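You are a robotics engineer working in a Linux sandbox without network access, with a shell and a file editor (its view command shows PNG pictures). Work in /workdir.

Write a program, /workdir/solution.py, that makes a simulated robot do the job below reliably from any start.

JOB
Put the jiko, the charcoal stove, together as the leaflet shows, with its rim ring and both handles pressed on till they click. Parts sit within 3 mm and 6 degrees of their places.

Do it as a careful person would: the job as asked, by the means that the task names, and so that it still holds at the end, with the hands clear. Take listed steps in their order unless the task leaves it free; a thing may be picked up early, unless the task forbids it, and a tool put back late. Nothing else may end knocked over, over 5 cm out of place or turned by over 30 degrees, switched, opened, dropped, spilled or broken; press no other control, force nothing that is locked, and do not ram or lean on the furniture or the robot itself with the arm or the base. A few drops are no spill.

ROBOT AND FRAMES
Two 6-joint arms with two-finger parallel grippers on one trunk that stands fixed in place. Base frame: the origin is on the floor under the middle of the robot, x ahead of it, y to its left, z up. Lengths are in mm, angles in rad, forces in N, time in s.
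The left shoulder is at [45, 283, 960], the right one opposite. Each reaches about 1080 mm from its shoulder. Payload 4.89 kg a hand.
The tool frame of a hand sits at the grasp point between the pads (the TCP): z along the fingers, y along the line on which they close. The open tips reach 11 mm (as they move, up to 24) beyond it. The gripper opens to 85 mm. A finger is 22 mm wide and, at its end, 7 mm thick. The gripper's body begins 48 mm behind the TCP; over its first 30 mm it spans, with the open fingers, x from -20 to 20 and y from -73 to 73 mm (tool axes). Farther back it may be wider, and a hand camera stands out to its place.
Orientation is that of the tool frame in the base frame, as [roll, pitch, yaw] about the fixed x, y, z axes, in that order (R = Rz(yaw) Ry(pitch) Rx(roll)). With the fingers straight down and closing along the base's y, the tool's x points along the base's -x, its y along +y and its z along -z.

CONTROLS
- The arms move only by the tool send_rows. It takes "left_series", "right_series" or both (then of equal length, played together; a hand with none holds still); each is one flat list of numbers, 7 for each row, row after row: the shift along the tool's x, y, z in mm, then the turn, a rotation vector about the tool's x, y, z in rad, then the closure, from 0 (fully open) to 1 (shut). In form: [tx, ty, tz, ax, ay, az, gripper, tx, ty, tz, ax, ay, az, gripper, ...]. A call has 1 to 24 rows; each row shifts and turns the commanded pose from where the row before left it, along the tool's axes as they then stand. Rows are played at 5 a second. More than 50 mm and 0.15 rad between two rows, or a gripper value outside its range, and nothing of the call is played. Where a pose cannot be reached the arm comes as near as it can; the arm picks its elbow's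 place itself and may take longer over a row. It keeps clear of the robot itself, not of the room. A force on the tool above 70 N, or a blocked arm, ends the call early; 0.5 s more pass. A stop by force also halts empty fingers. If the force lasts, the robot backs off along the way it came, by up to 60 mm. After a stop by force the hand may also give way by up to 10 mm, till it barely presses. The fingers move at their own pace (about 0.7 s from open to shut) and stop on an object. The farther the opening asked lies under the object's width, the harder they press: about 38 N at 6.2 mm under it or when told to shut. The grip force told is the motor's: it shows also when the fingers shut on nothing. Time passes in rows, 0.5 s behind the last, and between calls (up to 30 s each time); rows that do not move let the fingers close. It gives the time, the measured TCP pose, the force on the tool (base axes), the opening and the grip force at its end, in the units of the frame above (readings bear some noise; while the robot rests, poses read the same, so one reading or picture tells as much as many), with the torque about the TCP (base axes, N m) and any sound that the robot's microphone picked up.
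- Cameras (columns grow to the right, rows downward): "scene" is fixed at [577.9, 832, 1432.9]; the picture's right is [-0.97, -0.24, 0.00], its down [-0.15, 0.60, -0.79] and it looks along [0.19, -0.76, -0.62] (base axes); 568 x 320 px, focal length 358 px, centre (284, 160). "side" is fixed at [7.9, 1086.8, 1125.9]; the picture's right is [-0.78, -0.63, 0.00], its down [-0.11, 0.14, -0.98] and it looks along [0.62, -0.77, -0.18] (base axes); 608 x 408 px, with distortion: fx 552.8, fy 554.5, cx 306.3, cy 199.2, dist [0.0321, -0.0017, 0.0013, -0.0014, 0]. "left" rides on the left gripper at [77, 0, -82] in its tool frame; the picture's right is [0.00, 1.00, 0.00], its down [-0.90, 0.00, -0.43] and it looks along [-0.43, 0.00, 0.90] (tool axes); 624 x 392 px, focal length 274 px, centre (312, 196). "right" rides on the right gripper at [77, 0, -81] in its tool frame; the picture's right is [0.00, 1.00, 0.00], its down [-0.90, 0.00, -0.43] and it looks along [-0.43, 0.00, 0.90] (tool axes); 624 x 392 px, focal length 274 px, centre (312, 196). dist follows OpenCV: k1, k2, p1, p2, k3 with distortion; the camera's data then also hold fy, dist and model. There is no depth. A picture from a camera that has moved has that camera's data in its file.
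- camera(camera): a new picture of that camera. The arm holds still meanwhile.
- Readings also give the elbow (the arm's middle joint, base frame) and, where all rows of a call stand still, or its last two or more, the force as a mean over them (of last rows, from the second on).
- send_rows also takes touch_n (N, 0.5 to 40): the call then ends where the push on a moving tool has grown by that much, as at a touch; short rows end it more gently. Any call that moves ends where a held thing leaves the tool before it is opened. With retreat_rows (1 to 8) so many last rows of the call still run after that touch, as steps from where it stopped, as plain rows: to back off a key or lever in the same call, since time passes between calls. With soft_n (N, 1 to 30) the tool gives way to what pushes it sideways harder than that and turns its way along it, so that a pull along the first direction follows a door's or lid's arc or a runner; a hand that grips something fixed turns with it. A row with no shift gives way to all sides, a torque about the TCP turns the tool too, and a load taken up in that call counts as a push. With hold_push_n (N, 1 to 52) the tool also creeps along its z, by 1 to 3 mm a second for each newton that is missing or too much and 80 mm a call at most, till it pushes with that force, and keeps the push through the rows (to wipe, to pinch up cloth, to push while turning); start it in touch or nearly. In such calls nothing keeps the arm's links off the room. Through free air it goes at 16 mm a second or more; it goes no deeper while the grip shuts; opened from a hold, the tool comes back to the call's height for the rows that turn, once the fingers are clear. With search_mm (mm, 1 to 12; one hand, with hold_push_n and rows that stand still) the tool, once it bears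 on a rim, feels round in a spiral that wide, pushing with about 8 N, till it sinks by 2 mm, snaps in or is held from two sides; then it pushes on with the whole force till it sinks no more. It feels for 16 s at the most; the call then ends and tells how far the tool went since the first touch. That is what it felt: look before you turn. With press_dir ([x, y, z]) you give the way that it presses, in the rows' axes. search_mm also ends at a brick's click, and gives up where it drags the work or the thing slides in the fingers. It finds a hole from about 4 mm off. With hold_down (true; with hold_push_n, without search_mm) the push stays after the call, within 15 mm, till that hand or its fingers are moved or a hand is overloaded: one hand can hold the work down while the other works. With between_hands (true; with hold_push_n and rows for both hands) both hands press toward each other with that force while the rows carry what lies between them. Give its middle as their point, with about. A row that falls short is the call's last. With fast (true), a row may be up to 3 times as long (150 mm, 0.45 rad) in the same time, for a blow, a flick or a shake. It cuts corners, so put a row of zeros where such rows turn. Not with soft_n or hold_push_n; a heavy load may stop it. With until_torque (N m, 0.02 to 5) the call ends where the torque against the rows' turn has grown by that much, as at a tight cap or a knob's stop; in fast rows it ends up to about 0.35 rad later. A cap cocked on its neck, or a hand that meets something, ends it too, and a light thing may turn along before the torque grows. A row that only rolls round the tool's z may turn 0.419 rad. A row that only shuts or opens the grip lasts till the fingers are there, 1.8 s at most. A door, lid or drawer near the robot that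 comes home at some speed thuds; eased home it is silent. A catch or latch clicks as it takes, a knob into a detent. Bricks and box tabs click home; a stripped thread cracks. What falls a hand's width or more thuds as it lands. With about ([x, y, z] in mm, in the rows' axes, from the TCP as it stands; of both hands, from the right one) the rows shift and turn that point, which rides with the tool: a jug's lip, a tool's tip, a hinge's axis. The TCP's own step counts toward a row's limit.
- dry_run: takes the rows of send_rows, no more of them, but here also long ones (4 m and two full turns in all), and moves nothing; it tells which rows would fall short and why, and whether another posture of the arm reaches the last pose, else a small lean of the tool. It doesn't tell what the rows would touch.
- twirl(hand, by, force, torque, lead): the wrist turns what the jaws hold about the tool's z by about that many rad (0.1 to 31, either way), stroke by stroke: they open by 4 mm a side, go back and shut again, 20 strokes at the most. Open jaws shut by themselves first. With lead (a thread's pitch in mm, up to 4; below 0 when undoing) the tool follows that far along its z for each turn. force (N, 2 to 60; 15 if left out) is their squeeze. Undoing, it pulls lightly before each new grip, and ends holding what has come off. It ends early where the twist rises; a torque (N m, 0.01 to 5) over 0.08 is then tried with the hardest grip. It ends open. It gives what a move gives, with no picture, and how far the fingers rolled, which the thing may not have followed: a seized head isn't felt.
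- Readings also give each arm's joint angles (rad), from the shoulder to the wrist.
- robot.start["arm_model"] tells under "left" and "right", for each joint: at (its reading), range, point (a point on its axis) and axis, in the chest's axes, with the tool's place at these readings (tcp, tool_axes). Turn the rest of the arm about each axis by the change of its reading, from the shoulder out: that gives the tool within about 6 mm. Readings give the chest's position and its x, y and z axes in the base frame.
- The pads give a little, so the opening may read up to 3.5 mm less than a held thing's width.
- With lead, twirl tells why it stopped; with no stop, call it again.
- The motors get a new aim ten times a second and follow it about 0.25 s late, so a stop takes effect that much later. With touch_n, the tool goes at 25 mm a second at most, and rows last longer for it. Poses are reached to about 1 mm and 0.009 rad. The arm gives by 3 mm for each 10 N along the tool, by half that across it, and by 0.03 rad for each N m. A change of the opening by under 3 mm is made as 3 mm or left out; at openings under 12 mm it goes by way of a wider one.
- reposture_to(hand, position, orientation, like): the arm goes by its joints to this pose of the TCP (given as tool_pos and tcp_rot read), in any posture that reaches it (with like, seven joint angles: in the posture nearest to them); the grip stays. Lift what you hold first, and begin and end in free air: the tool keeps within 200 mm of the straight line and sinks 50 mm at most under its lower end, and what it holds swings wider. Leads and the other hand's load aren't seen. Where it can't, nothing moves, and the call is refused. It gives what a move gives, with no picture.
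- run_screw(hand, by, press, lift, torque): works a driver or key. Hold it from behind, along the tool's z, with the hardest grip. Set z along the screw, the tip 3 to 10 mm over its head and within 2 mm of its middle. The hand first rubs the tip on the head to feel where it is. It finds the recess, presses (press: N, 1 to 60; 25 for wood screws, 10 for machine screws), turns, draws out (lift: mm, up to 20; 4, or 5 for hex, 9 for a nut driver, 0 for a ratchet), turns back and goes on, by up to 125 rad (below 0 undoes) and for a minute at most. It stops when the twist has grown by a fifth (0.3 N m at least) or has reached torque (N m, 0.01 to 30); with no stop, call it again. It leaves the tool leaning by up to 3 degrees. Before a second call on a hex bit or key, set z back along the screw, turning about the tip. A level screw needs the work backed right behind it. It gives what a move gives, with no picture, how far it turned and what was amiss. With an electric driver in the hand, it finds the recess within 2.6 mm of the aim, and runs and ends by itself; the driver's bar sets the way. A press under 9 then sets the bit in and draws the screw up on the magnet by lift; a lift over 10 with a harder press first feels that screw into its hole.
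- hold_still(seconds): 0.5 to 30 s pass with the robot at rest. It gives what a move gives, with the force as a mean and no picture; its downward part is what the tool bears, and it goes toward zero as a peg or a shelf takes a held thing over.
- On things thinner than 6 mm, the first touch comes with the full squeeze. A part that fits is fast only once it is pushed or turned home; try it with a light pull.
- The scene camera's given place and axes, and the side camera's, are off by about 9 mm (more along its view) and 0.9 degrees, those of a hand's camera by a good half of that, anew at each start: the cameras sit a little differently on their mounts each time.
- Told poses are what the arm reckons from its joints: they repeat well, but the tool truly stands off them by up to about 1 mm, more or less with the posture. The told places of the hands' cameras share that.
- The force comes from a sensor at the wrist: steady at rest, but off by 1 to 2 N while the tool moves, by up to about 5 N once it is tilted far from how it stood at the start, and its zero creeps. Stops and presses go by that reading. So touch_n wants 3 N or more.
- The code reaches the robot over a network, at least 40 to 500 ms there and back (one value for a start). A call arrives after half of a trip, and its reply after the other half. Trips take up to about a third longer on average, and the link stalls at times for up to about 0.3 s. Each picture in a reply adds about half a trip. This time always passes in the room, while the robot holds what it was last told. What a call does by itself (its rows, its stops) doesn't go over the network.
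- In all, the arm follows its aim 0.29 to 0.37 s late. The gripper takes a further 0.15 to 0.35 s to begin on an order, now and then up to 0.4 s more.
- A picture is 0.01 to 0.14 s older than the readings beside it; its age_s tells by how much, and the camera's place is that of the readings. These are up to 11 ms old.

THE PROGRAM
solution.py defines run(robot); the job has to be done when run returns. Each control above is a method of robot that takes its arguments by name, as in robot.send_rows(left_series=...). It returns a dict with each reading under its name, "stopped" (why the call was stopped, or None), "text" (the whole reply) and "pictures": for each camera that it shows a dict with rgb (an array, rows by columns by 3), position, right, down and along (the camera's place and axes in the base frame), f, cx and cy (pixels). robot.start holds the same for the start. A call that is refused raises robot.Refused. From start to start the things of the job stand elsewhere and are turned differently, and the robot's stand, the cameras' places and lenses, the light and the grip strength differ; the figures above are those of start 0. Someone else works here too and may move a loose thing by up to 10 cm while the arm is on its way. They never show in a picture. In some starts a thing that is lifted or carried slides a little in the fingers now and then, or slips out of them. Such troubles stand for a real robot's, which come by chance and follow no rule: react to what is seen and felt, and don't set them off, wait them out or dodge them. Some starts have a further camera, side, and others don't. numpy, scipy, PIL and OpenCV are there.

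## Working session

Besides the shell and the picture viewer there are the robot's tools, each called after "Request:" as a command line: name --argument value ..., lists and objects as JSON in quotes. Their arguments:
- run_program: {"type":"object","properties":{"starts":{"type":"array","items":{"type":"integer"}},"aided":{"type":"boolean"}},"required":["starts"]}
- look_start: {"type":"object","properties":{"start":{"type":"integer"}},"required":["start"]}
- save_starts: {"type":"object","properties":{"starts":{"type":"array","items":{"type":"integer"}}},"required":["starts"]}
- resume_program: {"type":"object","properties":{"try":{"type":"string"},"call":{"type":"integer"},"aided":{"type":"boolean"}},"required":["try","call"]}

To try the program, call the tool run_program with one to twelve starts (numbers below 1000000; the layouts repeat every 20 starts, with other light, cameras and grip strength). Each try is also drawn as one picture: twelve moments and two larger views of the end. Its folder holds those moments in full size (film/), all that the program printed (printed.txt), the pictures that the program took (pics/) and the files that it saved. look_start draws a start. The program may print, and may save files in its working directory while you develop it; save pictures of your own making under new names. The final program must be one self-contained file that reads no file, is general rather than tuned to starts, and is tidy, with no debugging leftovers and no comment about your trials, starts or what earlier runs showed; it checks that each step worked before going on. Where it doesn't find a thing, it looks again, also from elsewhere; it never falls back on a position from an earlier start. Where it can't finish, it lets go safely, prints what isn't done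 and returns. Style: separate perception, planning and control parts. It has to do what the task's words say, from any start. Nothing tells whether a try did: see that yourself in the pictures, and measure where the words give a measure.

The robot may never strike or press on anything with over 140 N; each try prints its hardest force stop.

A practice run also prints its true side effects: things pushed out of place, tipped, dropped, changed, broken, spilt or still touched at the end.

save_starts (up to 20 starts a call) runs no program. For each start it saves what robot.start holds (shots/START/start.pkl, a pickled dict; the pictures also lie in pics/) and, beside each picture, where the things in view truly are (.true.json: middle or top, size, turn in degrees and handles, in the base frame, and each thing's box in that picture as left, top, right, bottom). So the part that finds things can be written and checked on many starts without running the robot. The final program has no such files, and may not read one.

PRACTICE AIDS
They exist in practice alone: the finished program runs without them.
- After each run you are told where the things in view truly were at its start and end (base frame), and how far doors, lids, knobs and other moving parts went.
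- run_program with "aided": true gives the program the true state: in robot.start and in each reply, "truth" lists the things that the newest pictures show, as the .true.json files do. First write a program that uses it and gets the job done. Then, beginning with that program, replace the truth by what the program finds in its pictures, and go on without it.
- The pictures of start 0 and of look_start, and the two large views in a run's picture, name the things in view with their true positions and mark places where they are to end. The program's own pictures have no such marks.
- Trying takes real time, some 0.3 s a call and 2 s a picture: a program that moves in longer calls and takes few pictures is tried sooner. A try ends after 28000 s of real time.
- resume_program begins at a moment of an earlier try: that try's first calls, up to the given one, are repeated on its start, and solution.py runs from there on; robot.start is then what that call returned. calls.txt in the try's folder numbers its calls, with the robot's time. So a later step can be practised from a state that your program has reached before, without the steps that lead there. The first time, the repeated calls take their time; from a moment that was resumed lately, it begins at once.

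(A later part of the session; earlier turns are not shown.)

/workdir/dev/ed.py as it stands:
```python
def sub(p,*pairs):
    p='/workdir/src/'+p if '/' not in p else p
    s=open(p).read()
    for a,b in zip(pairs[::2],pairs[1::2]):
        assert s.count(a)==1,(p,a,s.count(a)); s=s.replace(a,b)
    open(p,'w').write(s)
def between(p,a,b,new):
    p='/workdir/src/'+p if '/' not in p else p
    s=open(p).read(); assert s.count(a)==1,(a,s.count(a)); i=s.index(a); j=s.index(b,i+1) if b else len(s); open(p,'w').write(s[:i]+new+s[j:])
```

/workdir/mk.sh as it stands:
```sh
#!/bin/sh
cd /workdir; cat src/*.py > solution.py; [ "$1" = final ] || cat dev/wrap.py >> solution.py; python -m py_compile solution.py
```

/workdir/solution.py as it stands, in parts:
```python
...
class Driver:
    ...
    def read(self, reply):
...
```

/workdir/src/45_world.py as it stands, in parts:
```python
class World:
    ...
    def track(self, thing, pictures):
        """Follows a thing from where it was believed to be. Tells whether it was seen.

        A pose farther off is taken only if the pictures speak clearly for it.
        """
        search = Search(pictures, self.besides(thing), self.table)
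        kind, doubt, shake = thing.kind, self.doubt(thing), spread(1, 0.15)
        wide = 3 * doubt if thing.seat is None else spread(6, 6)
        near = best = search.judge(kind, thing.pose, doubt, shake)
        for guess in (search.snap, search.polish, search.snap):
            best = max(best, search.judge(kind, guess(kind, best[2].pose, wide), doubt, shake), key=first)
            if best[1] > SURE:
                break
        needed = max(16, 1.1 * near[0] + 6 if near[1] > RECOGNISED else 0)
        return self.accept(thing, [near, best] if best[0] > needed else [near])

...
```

```bash
cd /workdir; python - <<'E'
exec(open('dev/ed.py').read())
sub('45_world.py','needed = max(16, ','needed = max(26, ')
E
./mk.sh final; cp solution.py bak/final_b.py; cp -r src bak/src_028; wc -l solution.py; awk 'length>125' solution.py | head; python -m pyflakes solution.py 2>&1 | head; grep -n "print(\|open(\|pickle\|truth\|start [0-9]\|trial\|TODO" solution.py; sed -n 1,30p solution.py; cat src/20_robot_model.py; timeout 550 python dev/kin.py 3 2>&1 | tail -5
```

```text
2378 solution.py
python3.13: No module named pyflakes
2371:                print(f"Not done: {', '.join(name for name, _ in steps[number:])}. Last setback: {trouble}.")
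"""Puts the jiko together: ash pan, clay liner, grate, rim ring, three pot rests, two handles.

The parts are found and measured with the two hand cameras by fitting their shapes to the
pictures. Each part is gripped, measured again in the hand together with the stove's body,
eased into its place by touch and then checked by eye.

Sections: geometry, the robot, the parts, perception, planning, control, the job.
Lengths are in mm, forces in N; angles are in degrees unless they are joint angles.
"""
import copy
import functools
import itertools
import operator

import cv2
import numpy as np
from scipy.linalg import block_diag
from scipy.spatial.distance import cdist
from scipy.spatial.transform import Rotation

first = operator.itemgetter(0)


class Setback(Exception):
    """An attempt did not work out; the step may be tried again."""


# =====================================================================================
# Geometry: poses (4 x 4 matrices, mm) and solids
# =====================================================================================
# =====================================================================================
# The robot: shape of a hand, kinematics of an arm
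# =====================================================================================

DOWN = np.diag([-1.0, 1.0, -1.0])  # the tool's axes with the fingers straight down
FULL_OPENING = 85.3
STIFFNESS = 1.9  # N for each mm by which an arm gives
ACROSS_HAND = pose(rotation=np.column_stack([Y, Z, X]))


def finger_joint(width):
    """Where a finger is hinged to its link, as (y, z) of the tool."""
    out = 37.0 - (FULL_OPENING - width) / 2
    return np.array([13.2 + out, np.sqrt(57.5 ** 2 - out ** 2) - 77.5])


def finger_reach(width):
    """How far the finger tips reach beyond the TCP."""
    return finger_joint(width)[1] + 44.5


@functools.lru_cache(maxsize=100)
def fingers_shape(width):
    """The fingers and the gripper's body at an opening in whole mm."""
    root, joint = np.array([13.2, -77.5]), finger_joint(width)
    swing = turn(Z, bearing(joint - root) - bearing((37.0, 44.0)))[:2, :2]
    crank = np.array([30.6, -83.5])
    elbow = crank + swing @ [31.5, -3.8]
    pieces = [(joint + rectangle(-7.4, -0.4, 7, 44.5), 11),
              (joint + [(-5, 7), (-0.4, 34), (4, 28), (4, 5), (20, -1), (22, -11), (-5, -5)], 8),
              (strip(root, joint, 12), 19.5),
              (strip(joint + [18, -6.5], elbow, 11), 9),
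              (strip(crank, elbow, 13), 11)]
    fingers = [Prism([np.array(outline) * [side, 1]], -half, half, ACROSS_HAND)
               for outline, half in pieces for side in (1, -1)]
    return Shape(*fingers, box(-30, 30, -43, 43, -110, -65))


@functools.lru_cache(maxsize=100)
def hand_shape(width):
    """The whole hand, with its camera."""
    return Shape(*fingers_shape(width).solids, rod(39, -190, -105),
                 box(-16, 16, -17, 17, -32, 0, shift(77, 0, -81.6) @ turn(Y, -25.5)), box(35, 75, -8, 8, -124, -98))


@functools.lru_cache(maxsize=100)
def hand_points(width):
    """Points on the hand's surface, densest at the finger tips."""
    solids = hand_shape(width).solids
    return np.concatenate([Shape(*solids[:2]).edges(Z, 5)[0], Shape(*solids[:4]).skin(7)[0],
                           Shape(*solids[4:11], *solids[12:]).skin(9.5)[0], Shape(solids[11]).skin(15)[0]])


class Arm:
    """An arm's kinematics and its latest readings. The left arm is the right one mirrored."""

    SHOULDER = np.array([60.0, -420.0, 960.0])
    UPPER, FORE, ASIDE, WRIST, HAND = 425.0, 392.0, 134.0, 100.0, 242.0
    # Comfortable ranges of: trunk joint, shoulder, elbow, and the tool's pitch, sway and spin.
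    LOWEST = np.array([-1.2, -1.0, 0.3, -1.6, -1.15, -2.95])
    HIGHEST = np.array([1.2, 1.8, 2.5, 1.0, 1.15, 2.95])

    def __init__(self, side):
        self.side = side
        self.outward = 1.0 if side == "left" else -1.0
        self.mirror = np.diag([1.0, -self.outward, 1.0, 1.0])
        self.pose = np.eye(4)
        self.width = FULL_OPENING
        self.force = np.zeros(3)
        self.closure = 0.0
        self.mount = np.eye(4)  # the camera in the tool's frame
        self.table_colour = None  # as this camera sees it
        self.load = None  # the thing in the hand
        self.grip = None  # how it is held

    @property
    def hold(self):
        """The load's pose in the tool's frame."""
        return inv(self.grip.tool)

    def angles(self, poses):
        """The six angles named above for each tool pose; out of reach, the elbow's is below zero."""
        t = self.mirror @ np.reshape(poses, (-1, 4, 4)) @ self.mirror
        wrist = t[:, :3, 3] - self.HAND * t[:, :3, 2] - self.SHOULDER
        ahead = np.sqrt(np.maximum(wrist[:, 0] ** 2 + wrist[:, 1] ** 2 - self.ASIDE ** 2, 1))
        trunk = np.arctan2(wrist[:, 1], wrist[:, 0]) - np.arctan2(self.ASIDE, ahead)
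        local = Rotation.from_rotvec(np.outer(-trunk, Z)).as_matrix() @ t[:, :3, :3] @ DOWN
        pitch = np.arctan2(local[:, 0, 2], local[:, 2, 2])
        sway = -np.arcsin(np.clip(local[:, 1, 2], -1, 1))
        spin = np.arctan2(local[:, 1, 0], local[:, 1, 1])
        u, v = ahead - self.WRIST * np.cos(pitch), wrist[:, 2] + self.WRIST * np.sin(pitch)
        c = (u * u + v * v - self.UPPER ** 2 - self.FORE ** 2) / (2 * self.UPPER * self.FORE)
        elbow = np.where(c < 1, np.arccos(np.clip(c, -1, 1)), 1 - c)
        shoulder = np.arctan2(u, v) - np.arctan2(self.FORE * np.sin(elbow), self.UPPER + self.FORE * np.cos(elbow))
        return np.column_stack([trunk, shoulder, elbow, pitch, sway, spin])

    def slack(self, poses):
        """How far (rad) each pose stays inside the comfortable ranges; below zero if outside."""
        q = self.angles(poses)
        return np.minimum(q - self.LOWEST, self.HIGHEST - q).min(axis=1)

    def coordinates(self, poses):
        """Position, pitch, sway and spin: a straight line in these never winds up the wrist."""
        return np.column_stack([np.reshape(poses, (-1, 4, 4))[:, :3, 3], self.angles(poses)[:, 3:]])

    def tool_poses(self, coordinates):
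        local = Rotation.from_euler("YXZ", coordinates[:, 3:]).as_matrix()
        position = coordinates[:, :3] * self.mirror.diagonal()[:3]
        x, y, _ = (position - self.SHOULDER).T
        trunk = np.arctan2(y, x) - np.arcsin(np.clip((self.ASIDE - self.HAND * local[:, 1, 2]) / np.hypot(x, y), -1, 1))
        t = np.tile(np.eye(4), (len(local), 1, 1))
        t[:, :3, :3] = Rotation.from_rotvec(np.outer(trunk, Z)).as_matrix() @ local @ DOWN
        t[:, :3, 3] = position
        return self.mirror @ t @ self.mirror

    def links(self, poses):
        """The links behind the hand as (one end, other end, radius), for each tool pose."""
        t = self.mirror @ np.reshape(poses, (-1, 4, 4)) @ self.mirror
        trunk, shoulder, _, pitch = self.angles(poses)[:, :4, None].transpose(1, 0, 2)
        ahead, aside = np.cos(trunk) * X + np.sin(trunk) * Y, np.cos(trunk) * Y - np.sin(trunk) * X
        fingers, forward = t[:, :3, 2], np.cos(pitch) * ahead - np.sin(pitch) * Z
        elbow = self.SHOULDER + self.UPPER * (np.sin(shoulder) * ahead + np.cos(shoulder) * Z)
        wrist3 = t[:, :3, 3] - self.HAND * fingers
        wrist2 = wrist3 - self.WRIST * forward
        wrist1 = wrist2 - 127 * aside
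        links = [(self.SHOULDER + 138 * aside, elbow + 138 * aside, 58), (elbow + 200 * aside, elbow - 50 * aside, 62),
                 (elbow + 7 * aside, wrist1, 45), (wrist1 - 55 * aside, wrist2, 43),
                 (wrist2 - 55 * forward, wrist3, 43), (wrist3 - 55 * fingers, wrist3 + 55 * fingers, 42)]
        flip = self.mirror.diagonal()[:3]
        return [(a * flip, b * flip, radius) for a, b, radius in links]

    def balls(self, poses):
        """Balls that fill the links: their centres for each tool pose, and their radii."""
        links, counts = self.links(poses), (8, 5, 12, 6, 5, 4)
        centres = [np.linspace(*np.broadcast_arrays(a, b), count, axis=1) for (a, b, _), count in zip(links, counts)]
        return np.concatenate(centres, axis=1), np.repeat([radius for _, _, radius in links], counts)

    def shapes(self, tool=None, width=None):
        """Hand and links as (shape, pose), where they are or as they would be."""
        tool = self.pose if tool is None else tool
        rods = [rod(radius, 0, np.linalg.norm(b[0] - a[0]), frame(a[0], b[0] - a[0], [0.3, 0.5, 0.8]))
                for a, b, radius in self.links(tool)]
        return [(hand_shape(round(self.width if width is None else width)), tool), (Shape(*rods), np.eye(4))]


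    try: return step(*a)
                ~~~~^^^^
  File "sol", line 2311, in fill
  File "sol", line 2140, in pick
TypeError: 'NoneType' object is not subscriptable
```

```bash
cd /workdir; grep -n "close_in" dev/kin.py
```

```text
51:    def close_in(s,thing,hands,earlier=()):
55:        Job.close_in(s,thing,hands,earlier)
```

```bash
cd /workdir; sed -i '55s/Job.close_in/return Job.close_in/' dev/kin.py; sed -n 48,60p dev/kin.py; timeout 550 python dev/kin.py 3 2>&1 | tail -3; cmp solution.py bak/final_b.py && echo same
```

```text
        s.driver.robot.pics+=1
        class P: camera=arm.pose@arm.mount
        return P
    def close_in(s,thing,hands,earlier=()):
        for a,g in hands.items():
            s.driver.robot.want[a.side]=g.width
            if V: print(f'   grip {thing.kind.name:10s} w{g.width:.0f} pt {g.point} ',desc(a,thing.pose@g.tool))
        return Job.close_in(s,thing,hands,earlier)
    def insert(s,f):
        arm,seat,place=f.arm,f.seat,f.place
        T=s.world.body.pose@seat.before(seat.short)@place@arm.grip.tool
        if V: print(f'   seat {seat.kind.name:10s}',desc(arm,T),'room',Obstacles(s.world,arm,partner=()).clearance(T))
        Job.insert(s,f)
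layout 3
       plan_seating -> None 0.0s
   t 652 calls 232 pics 135 body [795. -20.] -90 cpu {'route': 2, 'stand': 0, 'hands': 3, 'carry': 0, 'view': 14, 'pick': 5, 'exit': 0, 'seating': 0, 'handover': 0}
same
```

Request:
run_program --starts '[1008,1009,1010,1011,1012,1013,1014,1015,1016,1017]'

```text
start 1008: the program ran to its end; ended at 1022 s after 454 calls; force stops 0; side effects: none; picture: runs/029_start1008/film.png
truly, at the start (base frame, mm): jiko body middle [877.0, -9.0, 799.0], turned 2.0 degrees; ash pan middle [867.0, -442.0, 768.0], turned -97.0 degrees; clay liner middle [886.0, -298.0, 786.0], turned -97.0 degrees; iron grate middle [741.0, -251.0, 764.0], turned -97.0 degrees; pot rest middle [697.0, 370.0, 781.0], turned -83.0 degrees; pot rest middle [708.0, 284.0, 781.0], turned -83.0 degrees; pot rest middle [719.0, 198.0, 781.0], turned -83.0 degrees; rim ring middle [868.0, 386.0, 763.0], turned 62.0 degrees; wooden handle middle [724.0, -354.0, 782.0], turned -97.0 degrees; wooden handle middle [728.0, -468.0, 753.0], turned 90.0 degrees; rim board middle [827.0, 303.0, 756.0], turned -83.0 degrees
truly, at the end (base frame, mm): jiko body middle [857.0, -2.0, 799.0], turned -89.0 degrees; ash pan middle [797.0, -4.0, 765.0], turned -89.0 degrees; clay liner middle [851.0, -2.0, 837.0], turned -63.0 degrees; iron grate middle [851.0, -2.0, 827.0], turned -80.0 degrees; pot rest middle [809.0, -77.0, 861.0], turned -119.0 degrees; pot rest middle [806.0, 71.0, 861.0], turned 121.0 degrees; pot rest middle [935.0, -1.0, 861.0], turned 1.0 degrees; rim ring middle [850.0, -2.0, 864.0], turned 7.0 degrees; wooden handle middle [853.0, -130.0, 844.0], turned -88.0 degrees; wooden handle middle [847.0, 126.0, 844.0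], turned 91.0 degrees

start 1009: the program ran to its end; ended at 1050 s after 519 calls; force stops 0; side effects: none; picture: runs/029_start1009/film.png
truly, at the start (base frame, mm): jiko body middle [820.0, 124.0, 799.0], turned -2.0 degrees; ash pan middle [828.0, -330.0, 768.0], turned -90.0 degrees; clay liner middle [830.0, -185.0, 786.0], turned -90.0 degrees; iron grate middle [642.0, -76.0, 762.0], turned -1.0 degrees; pot rest middle [658.0, 485.0, 781.0], turned -92.0 degrees; pot rest middle [655.0, 398.0, 781.0], turned -92.0 degrees; pot rest middle [651.0, 311.0, 781.0], turned -92.0 degrees; rim ring middle [840.0, 402.0, 763.0], turned 12.0 degrees; wooden handle middle [702.0, -430.0, 747.0], turned 163.0 degrees; wooden handle middle [647.0, -349.0, 756.0], turned -174.0 degrees; rim board middle [775.0, 397.0, 756.0], turned -92.0 degrees; liner board middle [780.0, -230.0, 756.0], turned -90.0 degrees
truly, at the end (base frame, mm): jiko body middle [806.0, 99.0, 799.0], turned -88.0 degrees; ash pan middle [746.0, 97.0, 765.0], turned -88.0 degrees; clay liner middle [799.0, 99.0, 837.0], turned -64.0 degrees; iron grate middle [799.0, 98.0, 827.0], turned 14.0 degrees; pot rest middle [759.0, 24.0, 861.0], turned -118.0 degrees; pot rest middle [754.0, 171.0, 861.0], turned 122.0 degrees; pot rest middle [884.0, 102.0, 861.0], turned 2.0 degrees; rim ring middle [799.0, 99.0, 864.0], turned 2.0 degrees; wooden handle middle [795.0, 227.0, 844.0], turned 92.0 degrees; wooden handle middle [803.0, -29.0, 844.0], turned 92.0 degrees; rim board middle [775.0, 397.0, 756.0], turned -92.0 degrees

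start 1010: the program ran to its end; ended at 906 s after 452 calls; force stops 0; side effects: none; picture: runs/029_start1010/film.png
truly, at the start (base frame, mm): jiko body middle [865.0, 28.0, 799.0], turned -86.0 degrees; ash pan middle [805.0, -474.0, 764.0], turned -16.0 degrees; clay liner middle [858.0, -242.0, 786.0], turned -7.0 degrees; iron grate middle [646.0, -177.0, 764.0], turned 7.0 degrees; pot rest middle [647.0, 436.0, 781.0], turned -87.0 degrees; pot rest middle [652.0, 349.0, 781.0], turned -87.0 degrees; pot rest middle [657.0, 262.0, 781.0], turned -87.0 degrees; rim ring middle [837.0, 396.0, 763.0], turned -14.0 degrees; wooden handle middle [671.0, -356.0, 770.0], turned -90.0 degrees; wooden handle middle [628.0, -444.0, 751.0], turned 103.0 degrees; rim board middle [772.0, 359.0, 756.0], turned -87.0 degrees; liner board middle [780.0, -280.0, 756.0], turned -90.0 degrees; red plug middle [998.0, 495.0, 746.0], turned 55.0 degrees
truly, at the end (base frame, mm): jiko body middle [805.0, 40.0, 799.0], turned -89.0 degrees; ash pan middle [745.0, 39.0, 765.0], turned -89.0 degrees; clay liner middle [799.0, 40.0, 837.0], turned 27.0 degrees; iron grate middle [798.0, 40.0, 827.0], turned 25.0 degrees; pot rest middle [756.0, -34.0, 861.0], turned -120.0 degrees; pot rest middle [755.0, 113.0, 861.0], turned 121.0 degrees; pot rest middle [883.0, 40.0, 861.0], turned 1.0 degrees; rim ring middle [798.0, 40.0, 864.0], turned -28.0 degrees; wooden handle middle [799.0, -88.0, 844.0], turned -89.0 degrees; wooden handle middle [797.0, 168.0, 844.0], turned 91.0 degrees; rim board middle [772.0, 359.0, 756.0], turned -87.0 degrees

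start 1011: the program ran to its end; ended at 892 s after 456 calls; force stops 0; side effects: none; picture: runs/029_start1011/film.png
truly, at the start (base frame, mm): jiko body middle [825.0, 10.0, 799.0], turned -2.0 degrees; ash pan middle [828.0, -430.0, 768.0], turned -90.0 degrees; clay liner middle [830.0, -285.0, 786.0], turned -90.0 degrees; iron grate middle [680.0, -255.0, 764.0], turned -90.0 degrees; pot rest middle [676.0, 384.0, 781.0], turned -89.0 degrees; pot rest middle [677.0, 297.0, 781.0], turned -89.0 degrees; pot rest middle [678.0, 210.0, 781.0], turned -89.0 degrees; rim ring middle [845.0, 324.0, 763.0], turned -171.0 degrees; wooden handle middle [649.0, -377.0, 756.0], turned 137.0 degrees; wooden handle middle [703.0, -473.0, 754.0], turned -155.0 degrees; liner board middle [780.0, -330.0, 756.0], turned -90.0 degrees; rim board middle [797.0, 302.0, 756.0], turned -89.0 degrees
truly, at the end (base frame, mm): jiko body middle [801.0, -1.0, 799.0], turned -89.0 degrees; ash pan middle [742.0, -2.0, 765.0], turned -89.0 degrees; clay liner middle [795.0, -1.0, 837.0], turned -59.0 degrees; iron grate middle [793.0, 0.0, 827.0], turned -79.0 degrees; pot rest middle [752.0, -75.0, 861.0], turned -120.0 degrees; pot rest middle [751.0, 73.0, 861.0], turned 120.0 degrees; pot rest middle [879.0, 0.0, 861.0], turned 0.0 degrees; rim ring middle [794.0, -1.0, 864.0], turned 178.0 degrees; wooden handle middle [795.0, -129.0, 844.0], turned 91.0 degrees; wooden handle middle [793.0, 127.0, 844.0], turned -90.0 degrees; liner board middle [780.0, -330.0, 756.0], turned -90.0 degrees

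start 1012: the program ran to its end; ended at 987 s after 463 calls; force stops 0; side effects: none; picture: runs/029_start1012/film.png
truly, at the start (base frame, mm): jiko body middle [866.0, -88.0, 799.0], turned -91.0 degrees; ash pan middle [814.0, -578.0, 764.0], turned -31.0 degrees; clay liner middle [818.0, -345.0, 786.0], turned -92.0 degrees; iron grate middle [632.0, -298.0, 764.0], turned 79.0 degrees; pot rest middle [678.0, 298.0, 781.0], turned -91.0 degrees; pot rest middle [676.0, 211.0, 781.0], turned -91.0 degrees; pot rest middle [674.0, 124.0, 781.0], turned -91.0 degrees; rim ring middle [806.0, 173.0, 763.0], turned 175.0 degrees; wooden handle middle [657.0, -519.0, 754.0], turned 88.0 degrees; wooden handle middle [726.0, -480.0, 756.0], turned 74.0 degrees; rim board middle [796.0, 212.0, 756.0], turned -91.0 degrees; liner board middle [766.0, -388.0, 756.0], turned -92.0 degrees
truly, at the end (base frame, mm): jiko body middle [812.0, -65.0, 799.0], turned -92.0 degrees; ash pan middle [752.0, -64.0, 765.0], turned -92.0 degrees; clay liner middle [806.0, -64.0, 837.0], turned -63.0 degrees; iron grate middle [805.0, -64.0, 827.0], turned 100.0 degrees; pot rest middle [760.0, -137.0, 861.0], turned -122.0 degrees; pot rest middle [764.0, 10.0, 861.0], turned 118.0 degrees; pot rest middle [890.0, -67.0, 861.0], turned -2.0 degrees; rim ring middle [805.0, -64.0, 864.0], turned 154.0 degrees; wooden handle middle [809.0, 64.0, 844.0], turned -91.0 degrees; wooden handle middle [801.0, -192.0, 844.0], turned 89.0 degrees; liner board middle [766.0, -388.0, 756.0], turned -92.0 degrees

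start 1013: the program ran to its end; ended at 1050 s after 441 calls; force stops 0; side effects: none; picture: runs/029_start1013/film.png
truly, at the start (base frame, mm): jiko body middle [863.0, -25.0, 799.0], turned -99.0 degrees; ash pan middle [719.0, -530.0, 759.0], turned 93.0 degrees; clay liner middle [830.0, -285.0, 786.0], turned -90.0 degrees; iron grate middle [638.0, -144.0, 760.0], turned -125.0 degrees; pot rest middle [658.0, 378.0, 781.0], turned -90.0 degrees; pot rest middle [658.0, 291.0, 781.0], turned -90.0 degrees; pot rest middle [659.0, 204.0, 781.0], turned -90.0 degrees; rim ring middle [829.0, 375.0, 763.0], turned -59.0 degrees; wooden handle middle [675.0, -360.0, 782.0], turned -90.0 degrees; wooden handle middle [728.0, -425.0, 774.0], turned 84.0 degrees; liner board middle [780.0, -330.0, 756.0], turned -90.0 degrees
truly, at the end (base frame, mm): jiko body middle [810.0, 15.0, 799.0], turned -98.0 degrees; ash pan middle [751.0, 23.0, 765.0], turned -98.0 degrees; clay liner middle [805.0, 16.0, 837.0], turned -62.0 degrees; iron grate middle [804.0, 15.0, 827.0], turned -113.0 degrees; pot rest middle [751.0, -51.0, 861.0], turned -128.0 degrees; pot rest middle [773.0, 95.0, 861.0], turned 112.0 degrees; pot rest middle [888.0, 3.0, 861.0], turned -8.0 degrees; rim ring middle [803.0, 16.0, 864.0], turned -90.0 degrees; wooden handle middle [785.0, -111.0, 844.0], turned -98.0 degrees; wooden handle middle [822.0, 143.0, 844.0], turned 82.0 degrees; liner board middle [780.0, -330.0, 756.0], turned -90.0 degrees; rim board middle [779.0, 295.0, 756.0], turned -90.0 degrees

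start 1014: the program ran to its end; ended at 1145 s after 526 calls; force stops 0; side effects: none; picture: runs/029_start1014/film.png
truly, at the start (base frame, mm): jiko body middle [827.0, 30.0, 799.0], turned 98.0 degrees; ash pan middle [853.0, -461.0, 765.0], turned -179.0 degrees; clay liner middle [880.0, -235.0, 786.0], turned -90.0 degrees; iron grate middle [730.0, -205.0, 764.0], turned -90.0 degrees; pot rest middle [724.0, 444.0, 781.0], turned -93.0 degrees; pot rest middle [719.0, 357.0, 781.0], turned -93.0 degrees; pot rest middle [714.0, 270.0, 781.0], turned -93.0 degrees; rim ring middle [866.0, 403.0, 763.0], turned 0.0 degrees; wooden handle middle [744.0, -475.0, 747.0], turned 56.0 degrees; wooden handle middle [706.0, -300.0, 780.0], turned 90.0 degrees; liner board middle [830.0, -280.0, 756.0], turned -90.0 degrees; rim board middle [839.0, 353.0, 756.0], turned -93.0 degrees
truly, at the end (base frame, mm): jiko body middle [855.0, 43.0, 799.0], turned -90.0 degrees; ash pan middle [796.0, 42.0, 765.0], turned -90.0 degrees; clay liner middle [849.0, 44.0, 837.0], turned -54.0 degrees; iron grate middle [848.0, 43.0, 827.0], turned -70.0 degrees; pot rest middle [806.0, 117.0, 861.0], turned 119.0 degrees; pot rest middle [805.0, -30.0, 861.0], turned -121.0 degrees; pot rest middle [934.0, 43.0, 861.0], turned -1.0 degrees; rim ring middle [848.0, 43.0, 864.0], turned -18.0 degrees; wooden handle middle [849.0, 171.0, 844.0], turned -90.0 degrees; wooden handle middle [847.0, -85.0, 844.0], turned 89.0 degrees; rim board middle [839.0, 353.0, 756.0], turned -93.0 degrees

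start 1015: the program ran to its end; ended at 1078 s after 535 calls; force stops 0; side effects: none; picture: runs/029_start1015/film.png
truly, at the start (base frame, mm): jiko body middle [800.0, -14.0, 799.0], turned -18.0 degrees; ash pan middle [712.0, -508.0, 765.0], turned -170.0 degrees; clay liner middle [858.0, -285.0, 786.0], turned 170.0 degrees; iron grate middle [638.0, -254.0, 764.0], turned -139.0 degrees; pot rest middle [673.0, 386.0, 781.0], turned -94.0 degrees; pot rest middle [668.0, 299.0, 781.0], turned -94.0 degrees; pot rest middle [662.0, 213.0, 781.0], turned -94.0 degrees; rim ring middle [834.0, 360.0, 763.0], turned 161.0 degrees; wooden handle middle [675.0, -360.0, 782.0], turned -90.0 degrees; wooden handle middle [794.0, -519.0, 747.0], turned -20.0 degrees; rim board middle [788.0, 295.0, 756.0], turned -94.0 degrees; liner board middle [780.0, -330.0, 756.0], turned -90.0 degrees
truly, at the end (base frame, mm): jiko body middle [804.0, -1.0, 799.0], turned -89.0 degrees; ash pan middle [745.0, -2.0, 765.0], turned -89.0 degrees; clay liner middle [799.0, -1.0, 837.0], turned -162.0 degrees; iron grate middle [799.0, -1.0, 827.0], turned -123.0 degrees; pot rest middle [757.0, -76.0, 861.0], turned -120.0 degrees; pot rest middle [754.0, 72.0, 861.0], turned 120.0 degrees; pot rest middle [883.0, 1.0, 861.0], turned 0.0 degrees; rim ring middle [798.0, -1.0, 864.0], turned 144.0 degrees; wooden handle middle [800.0, -129.0, 844.0], turned -89.0 degrees; wooden handle middle [796.0, 127.0, 844.0], turned 91.0 degrees; liner board middle [780.0, -330.0, 756.0], turned -90.0 degrees

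start 1016: the program ran to its end; ended at 1083 s after 467 calls; force stops 0; side effects: none; picture: runs/029_start1016/film.png
truly, at the start (base frame, mm): jiko body middle [925.0, 30.0, 799.0], turned -90.0 degrees; ash pan middle [860.0, -367.0, 768.0], turned -87.0 degrees; clay liner middle [873.0, -219.0, 786.0], turned -87.0 degrees; iron grate middle [679.0, -167.0, 764.0], turned -155.0 degrees; pot rest middle [698.0, 417.0, 781.0], turned -85.0 degrees; pot rest middle [705.0, 330.0, 781.0], turned -85.0 degrees; pot rest middle [713.0, 243.0, 781.0], turned -85.0 degrees; rim ring middle [866.0, 321.0, 763.0], turned -148.0 degrees; wooden handle middle [896.0, -473.0, 747.0], turned 32.0 degrees; wooden handle middle [714.0, -402.0, 756.0], turned 27.0 degrees; rim board middle [825.0, 344.0, 756.0], turned -85.0 degrees; liner board middle [826.0, -267.0, 756.0], turned -87.0 degrees
truly, at the end (base frame, mm): jiko body middle [853.0, 61.0, 799.0], turned -90.0 degrees; ash pan middle [793.0, 61.0, 765.0], turned -90.0 degrees; clay liner middle [847.0, 61.0, 837.0], turned -59.0 degrees; iron grate middle [847.0, 61.0, 827.0], turned -134.0 degrees; pot rest middle [803.0, -12.0, 861.0], turned -120.0 degrees; pot rest middle [804.0, 134.0, 861.0], turned 120.0 degrees; pot rest middle [931.0, 61.0, 861.0], turned -1.0 degrees; rim ring middle [846.0, 61.0, 864.0], turned -136.0 degrees; wooden handle middle [846.0, 189.0, 844.0], turned 90.0 degrees; wooden handle middle [845.0, -67.0, 844.0], turned 90.0 degrees; rim board middle [824.0, 344.0, 756.0], turned -85.0 degrees

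start 1017: the program ran to its end; ended at 1192 s after 498 calls; force stops 0; side effects: none; picture: runs/029_start1017/film.png
truly, at the start (base frame, mm): jiko body middle [879.0, -103.0, 799.0], turned -90.0 degrees; ash pan middle [830.0, -545.0, 768.0], turned -91.0 degrees; clay liner middle [860.0, -392.0, 786.0], turned 82.0 degrees; iron grate middle [667.0, -272.0, 761.0], turned -158.0 degrees; pot rest middle [648.0, 281.0, 781.0], turned -90.0 degrees; pot rest middle [648.0, 194.0, 781.0], turned -90.0 degrees; pot rest middle [647.0, 107.0, 781.0], turned -90.0 degrees; rim ring middle [807.0, 230.0, 763.0], turned 33.0 degrees; wooden handle middle [630.0, -489.0, 755.0], turned -7.0 degrees; wooden handle middle [664.0, -591.0, 752.0], turned 81.0 degrees; liner board middle [784.0, -444.0, 756.0], turned -91.0 degrees; rim board middle [768.0, 197.0, 756.0], turned -90.0 degrees
truly, at the end (base frame, mm): jiko body middle [805.0, -99.0, 799.0], turned -90.0 degrees; ash pan middle [746.0, -98.0, 765.0], turned -91.0 degrees; clay liner middle [798.0, -100.0, 837.0], turned 119.0 degrees; iron grate middle [799.0, -100.0, 827.0], turned -144.0 degrees; pot rest middle [754.0, -172.0, 861.0], turned -118.0 degrees; pot rest middle [756.0, -25.0, 861.0], turned 120.0 degrees; pot rest middle [884.0, -100.0, 861.0], turned -1.0 degrees; rim ring middle [798.0, -99.0, 864.0], turned 2.0 degrees; wooden handle middle [797.0, -227.0, 844.0], turned -90.0 degrees; wooden handle middle [799.0, 29.0, 844.0], turned 91.0 degrees; liner board middle [784.0, -444.0, 756.0], turned -91.0 degrees
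```

```bash
cd /workdir; ls runs/029_start1009 runs/029_start1009/film; cat runs/029_*/printed.txt | head; tail -3 runs/029_start1009/calls.txt; ls runs/029_start1009/pics | head -8; cat runs/029_start1009/pics/$(ls runs/029_start1009/pics | grep json | sed -n 40p); cat > /tmp/end.py <<'E'
import numpy as np
R={
1008:"857 -2 -89|797 -4 765 -89|851 -2 837|851 -2 827|809 -77 861 -119;806 71 861 121;935 -1 861 1|850 -2 864|853 -130 844 -88;847 126 844 91",
1009:"806 99 -88|746 97 765 -88|799 99 837|799 98 827|759 24 861 -118;754 171 861 122;884 102 861 2|799 99 864|795 227 844 92;803 -29 844 92",
1010:"805 40 -89|745 39 765 -89|799 40 837|798 40 827|756 -34 861 -120;755 113 861 121;883 40 861 1|798 40 864|799 -88 844 -89;797 168 844 91",
1011:"801 -1 -89|742 -2 765 -89|795 -1 837|793 0 827|752 -75 861 -120;751 73 861 120;879 0 861 0|794 -1 864|795 -129 844 91;793 127 844 -90",
1012:"812 -65 -92|752 -64 765 -92|806 -64 837|805 -64 827|760 -137 861 -122;764 10 861 118;890 -67 861 -2|805 -64 864|809 64 844 -91;801 -192 844 89",
1013:"810 15 -98|751 23 765 -98|805 16 837|804 15 827|751 -51 861 -128;773 95 861 112;888 3 861 -8|803 16 864|785 -111 844 -98;822 143 844 82",
1014:"855 43 -90|796 42 765 -90|849 44 837|848 43 827|806 117 861 119;805 -30 861 -121;934 43 861 -1|848 43 864|849 171 844 -90;847 -85 844 89",
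1015:"804 -1 -89|745 -2 765 -89|799 -1 837|799 -1 827|757 -76 861 -120;754 72 861 120;883 1 861 0|798 -1 864|800 -129 844 -89;796 127 844 91",
1016:"853 61 -90|793 61 765 -90|847 61 837|847 61 827|803 -12 861 -120;804 134 861 120;931 61 861 -1|846 61 864|846 189 844 90;845 -67 844 90",
1017:"805 -99 -90|746 -98 765 -91|798 -100 837|799 -100 827|754 -172 861 -118;756 -25 861 120;884 -100 861 -1|798 -99 864|797 -227 844 -90;799 29 844 91"}
h=lambda d:np.array([np.cos(np.radians(d)),np.sin(np.radians(d))])
w=lambda d,m=360:(d+m/2)%m-m/2
for k,s in R.items():
    P=[[list(map(float,q.split())) for q in p.split(';')] for p in s.split('|')]
    bx,by,yaw=P[0][0]; ax=np.array([bx,by])-6.9*h(yaw+90); mm=[];dg=[]
    def add(p,xy,z): mm.append(np.linalg.norm(np.r_[p[:2]-xy,p[2]-z]))
    p=P[1][0]; add(p,ax-53.5*h(yaw+90),765); dg.append(w(p[3]-yaw))
    add(P[2][0],ax,837); add(P[3][0],ax,827); add(P[5][0],ax,864)
    for p in P[4]:
        a=min((yaw+90+120*i for i in range(3)),key=lambda a:abs(w(p[3]-a))); add(p,ax+85*h(a),861); dg.append(w(p[3]-a))
    for p in P[6]:
        a=min((yaw,yaw+180),key=lambda a:np.linalg.norm(p[:2]-ax-128*h(a))); add(p,ax+128.2*h(a),844); dg.append(w(p[3]-a,180))
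    print(k,np.round(mm,1),'max mm %.1f'%max(mm),'max deg',np.abs(dg).max())
E
python /tmp/end.py
python - <<'E'
from PIL import Image
import glob
fs=sorted(glob.glob('/workdir/runs/029_*/film.png')); print(Image.open(fs[0]).size)
E
```

```text
runs/029_start1009:
calls.txt
film
film.png
pics
printed.txt
solution.py

runs/029_start1009/film:
00_0s.png
01_41s.png
02_85s.png
03_124s.png
04_188s.png
05_241s.png
06_336s.png
07_423s.png
08_588s.png
09_810s.png
10_900s.png
11_1050s.png
517 1042.5 s send_rows
518 1048.0 s send_rows
519 1049.5 s send_rows
000_left.json
000_left.png
000_right.json
000_right.png
000_scene.json
000_scene.png
000_side.json
000_side.png
{"position": [928.4, 321.6, 967.1], "right": [-0.1743, -0.2976, 0.9386], "down": [-0.7804, 0.623, 0.0526], "along": [-0.6004, -0.7234, -0.3408], "f": 273.8, "cx": 312.0, "cy": 196.0, "age_s": 0.038}1008 [1.  0.9 0.9 0.2 0.5 0.4 0.4 0.7 0.9] max mm 1.0 max deg 1.0
1009 [0.4 0.3 0.8 0.3 0.4 0.2 0.3 0.4 0.7] max mm 0.8 max deg 0.0
1010 [0.4 0.9 0.2 0.2 1.  0.7 1.4 1.4 1.1] max mm 1.4 max deg 1.0
1011 [1.4 0.9 1.6 0.2 1.  1.4 0.4 1.4 1.1] max mm 1.6 max deg 1.0
1012 [1.2 1.2 0.8 0.8 0.2 1.2 0.7 0.9 1. ] max mm 1.2 max deg 1.0
1013 [0.9 1.8 1.3 0.2 0.2 1.7 1.3 0.3 1. ] max mm 1.8 max deg 0.0
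1014 [1.7 1.3 0.1 0.1 0.6 0.9 0.9 0.9 1.1] max mm 1.7 max deg 1.0
1015 [1.4 1.9 1.9 0.9 1.2 0.7 1.1 0.7 1.1] max mm 1.9 max deg 1.0
1016 [0.4 0.9 0.9 0.1 0.9 0.7 0.1 0.2 1.1] max mm 1.1 max deg 1.0
1017 [1.7 1.  1.3 0.1 1.7 0.6 1.3 1.1 0.9] max mm 1.7 max deg 2.0
(1280, 1000)
```

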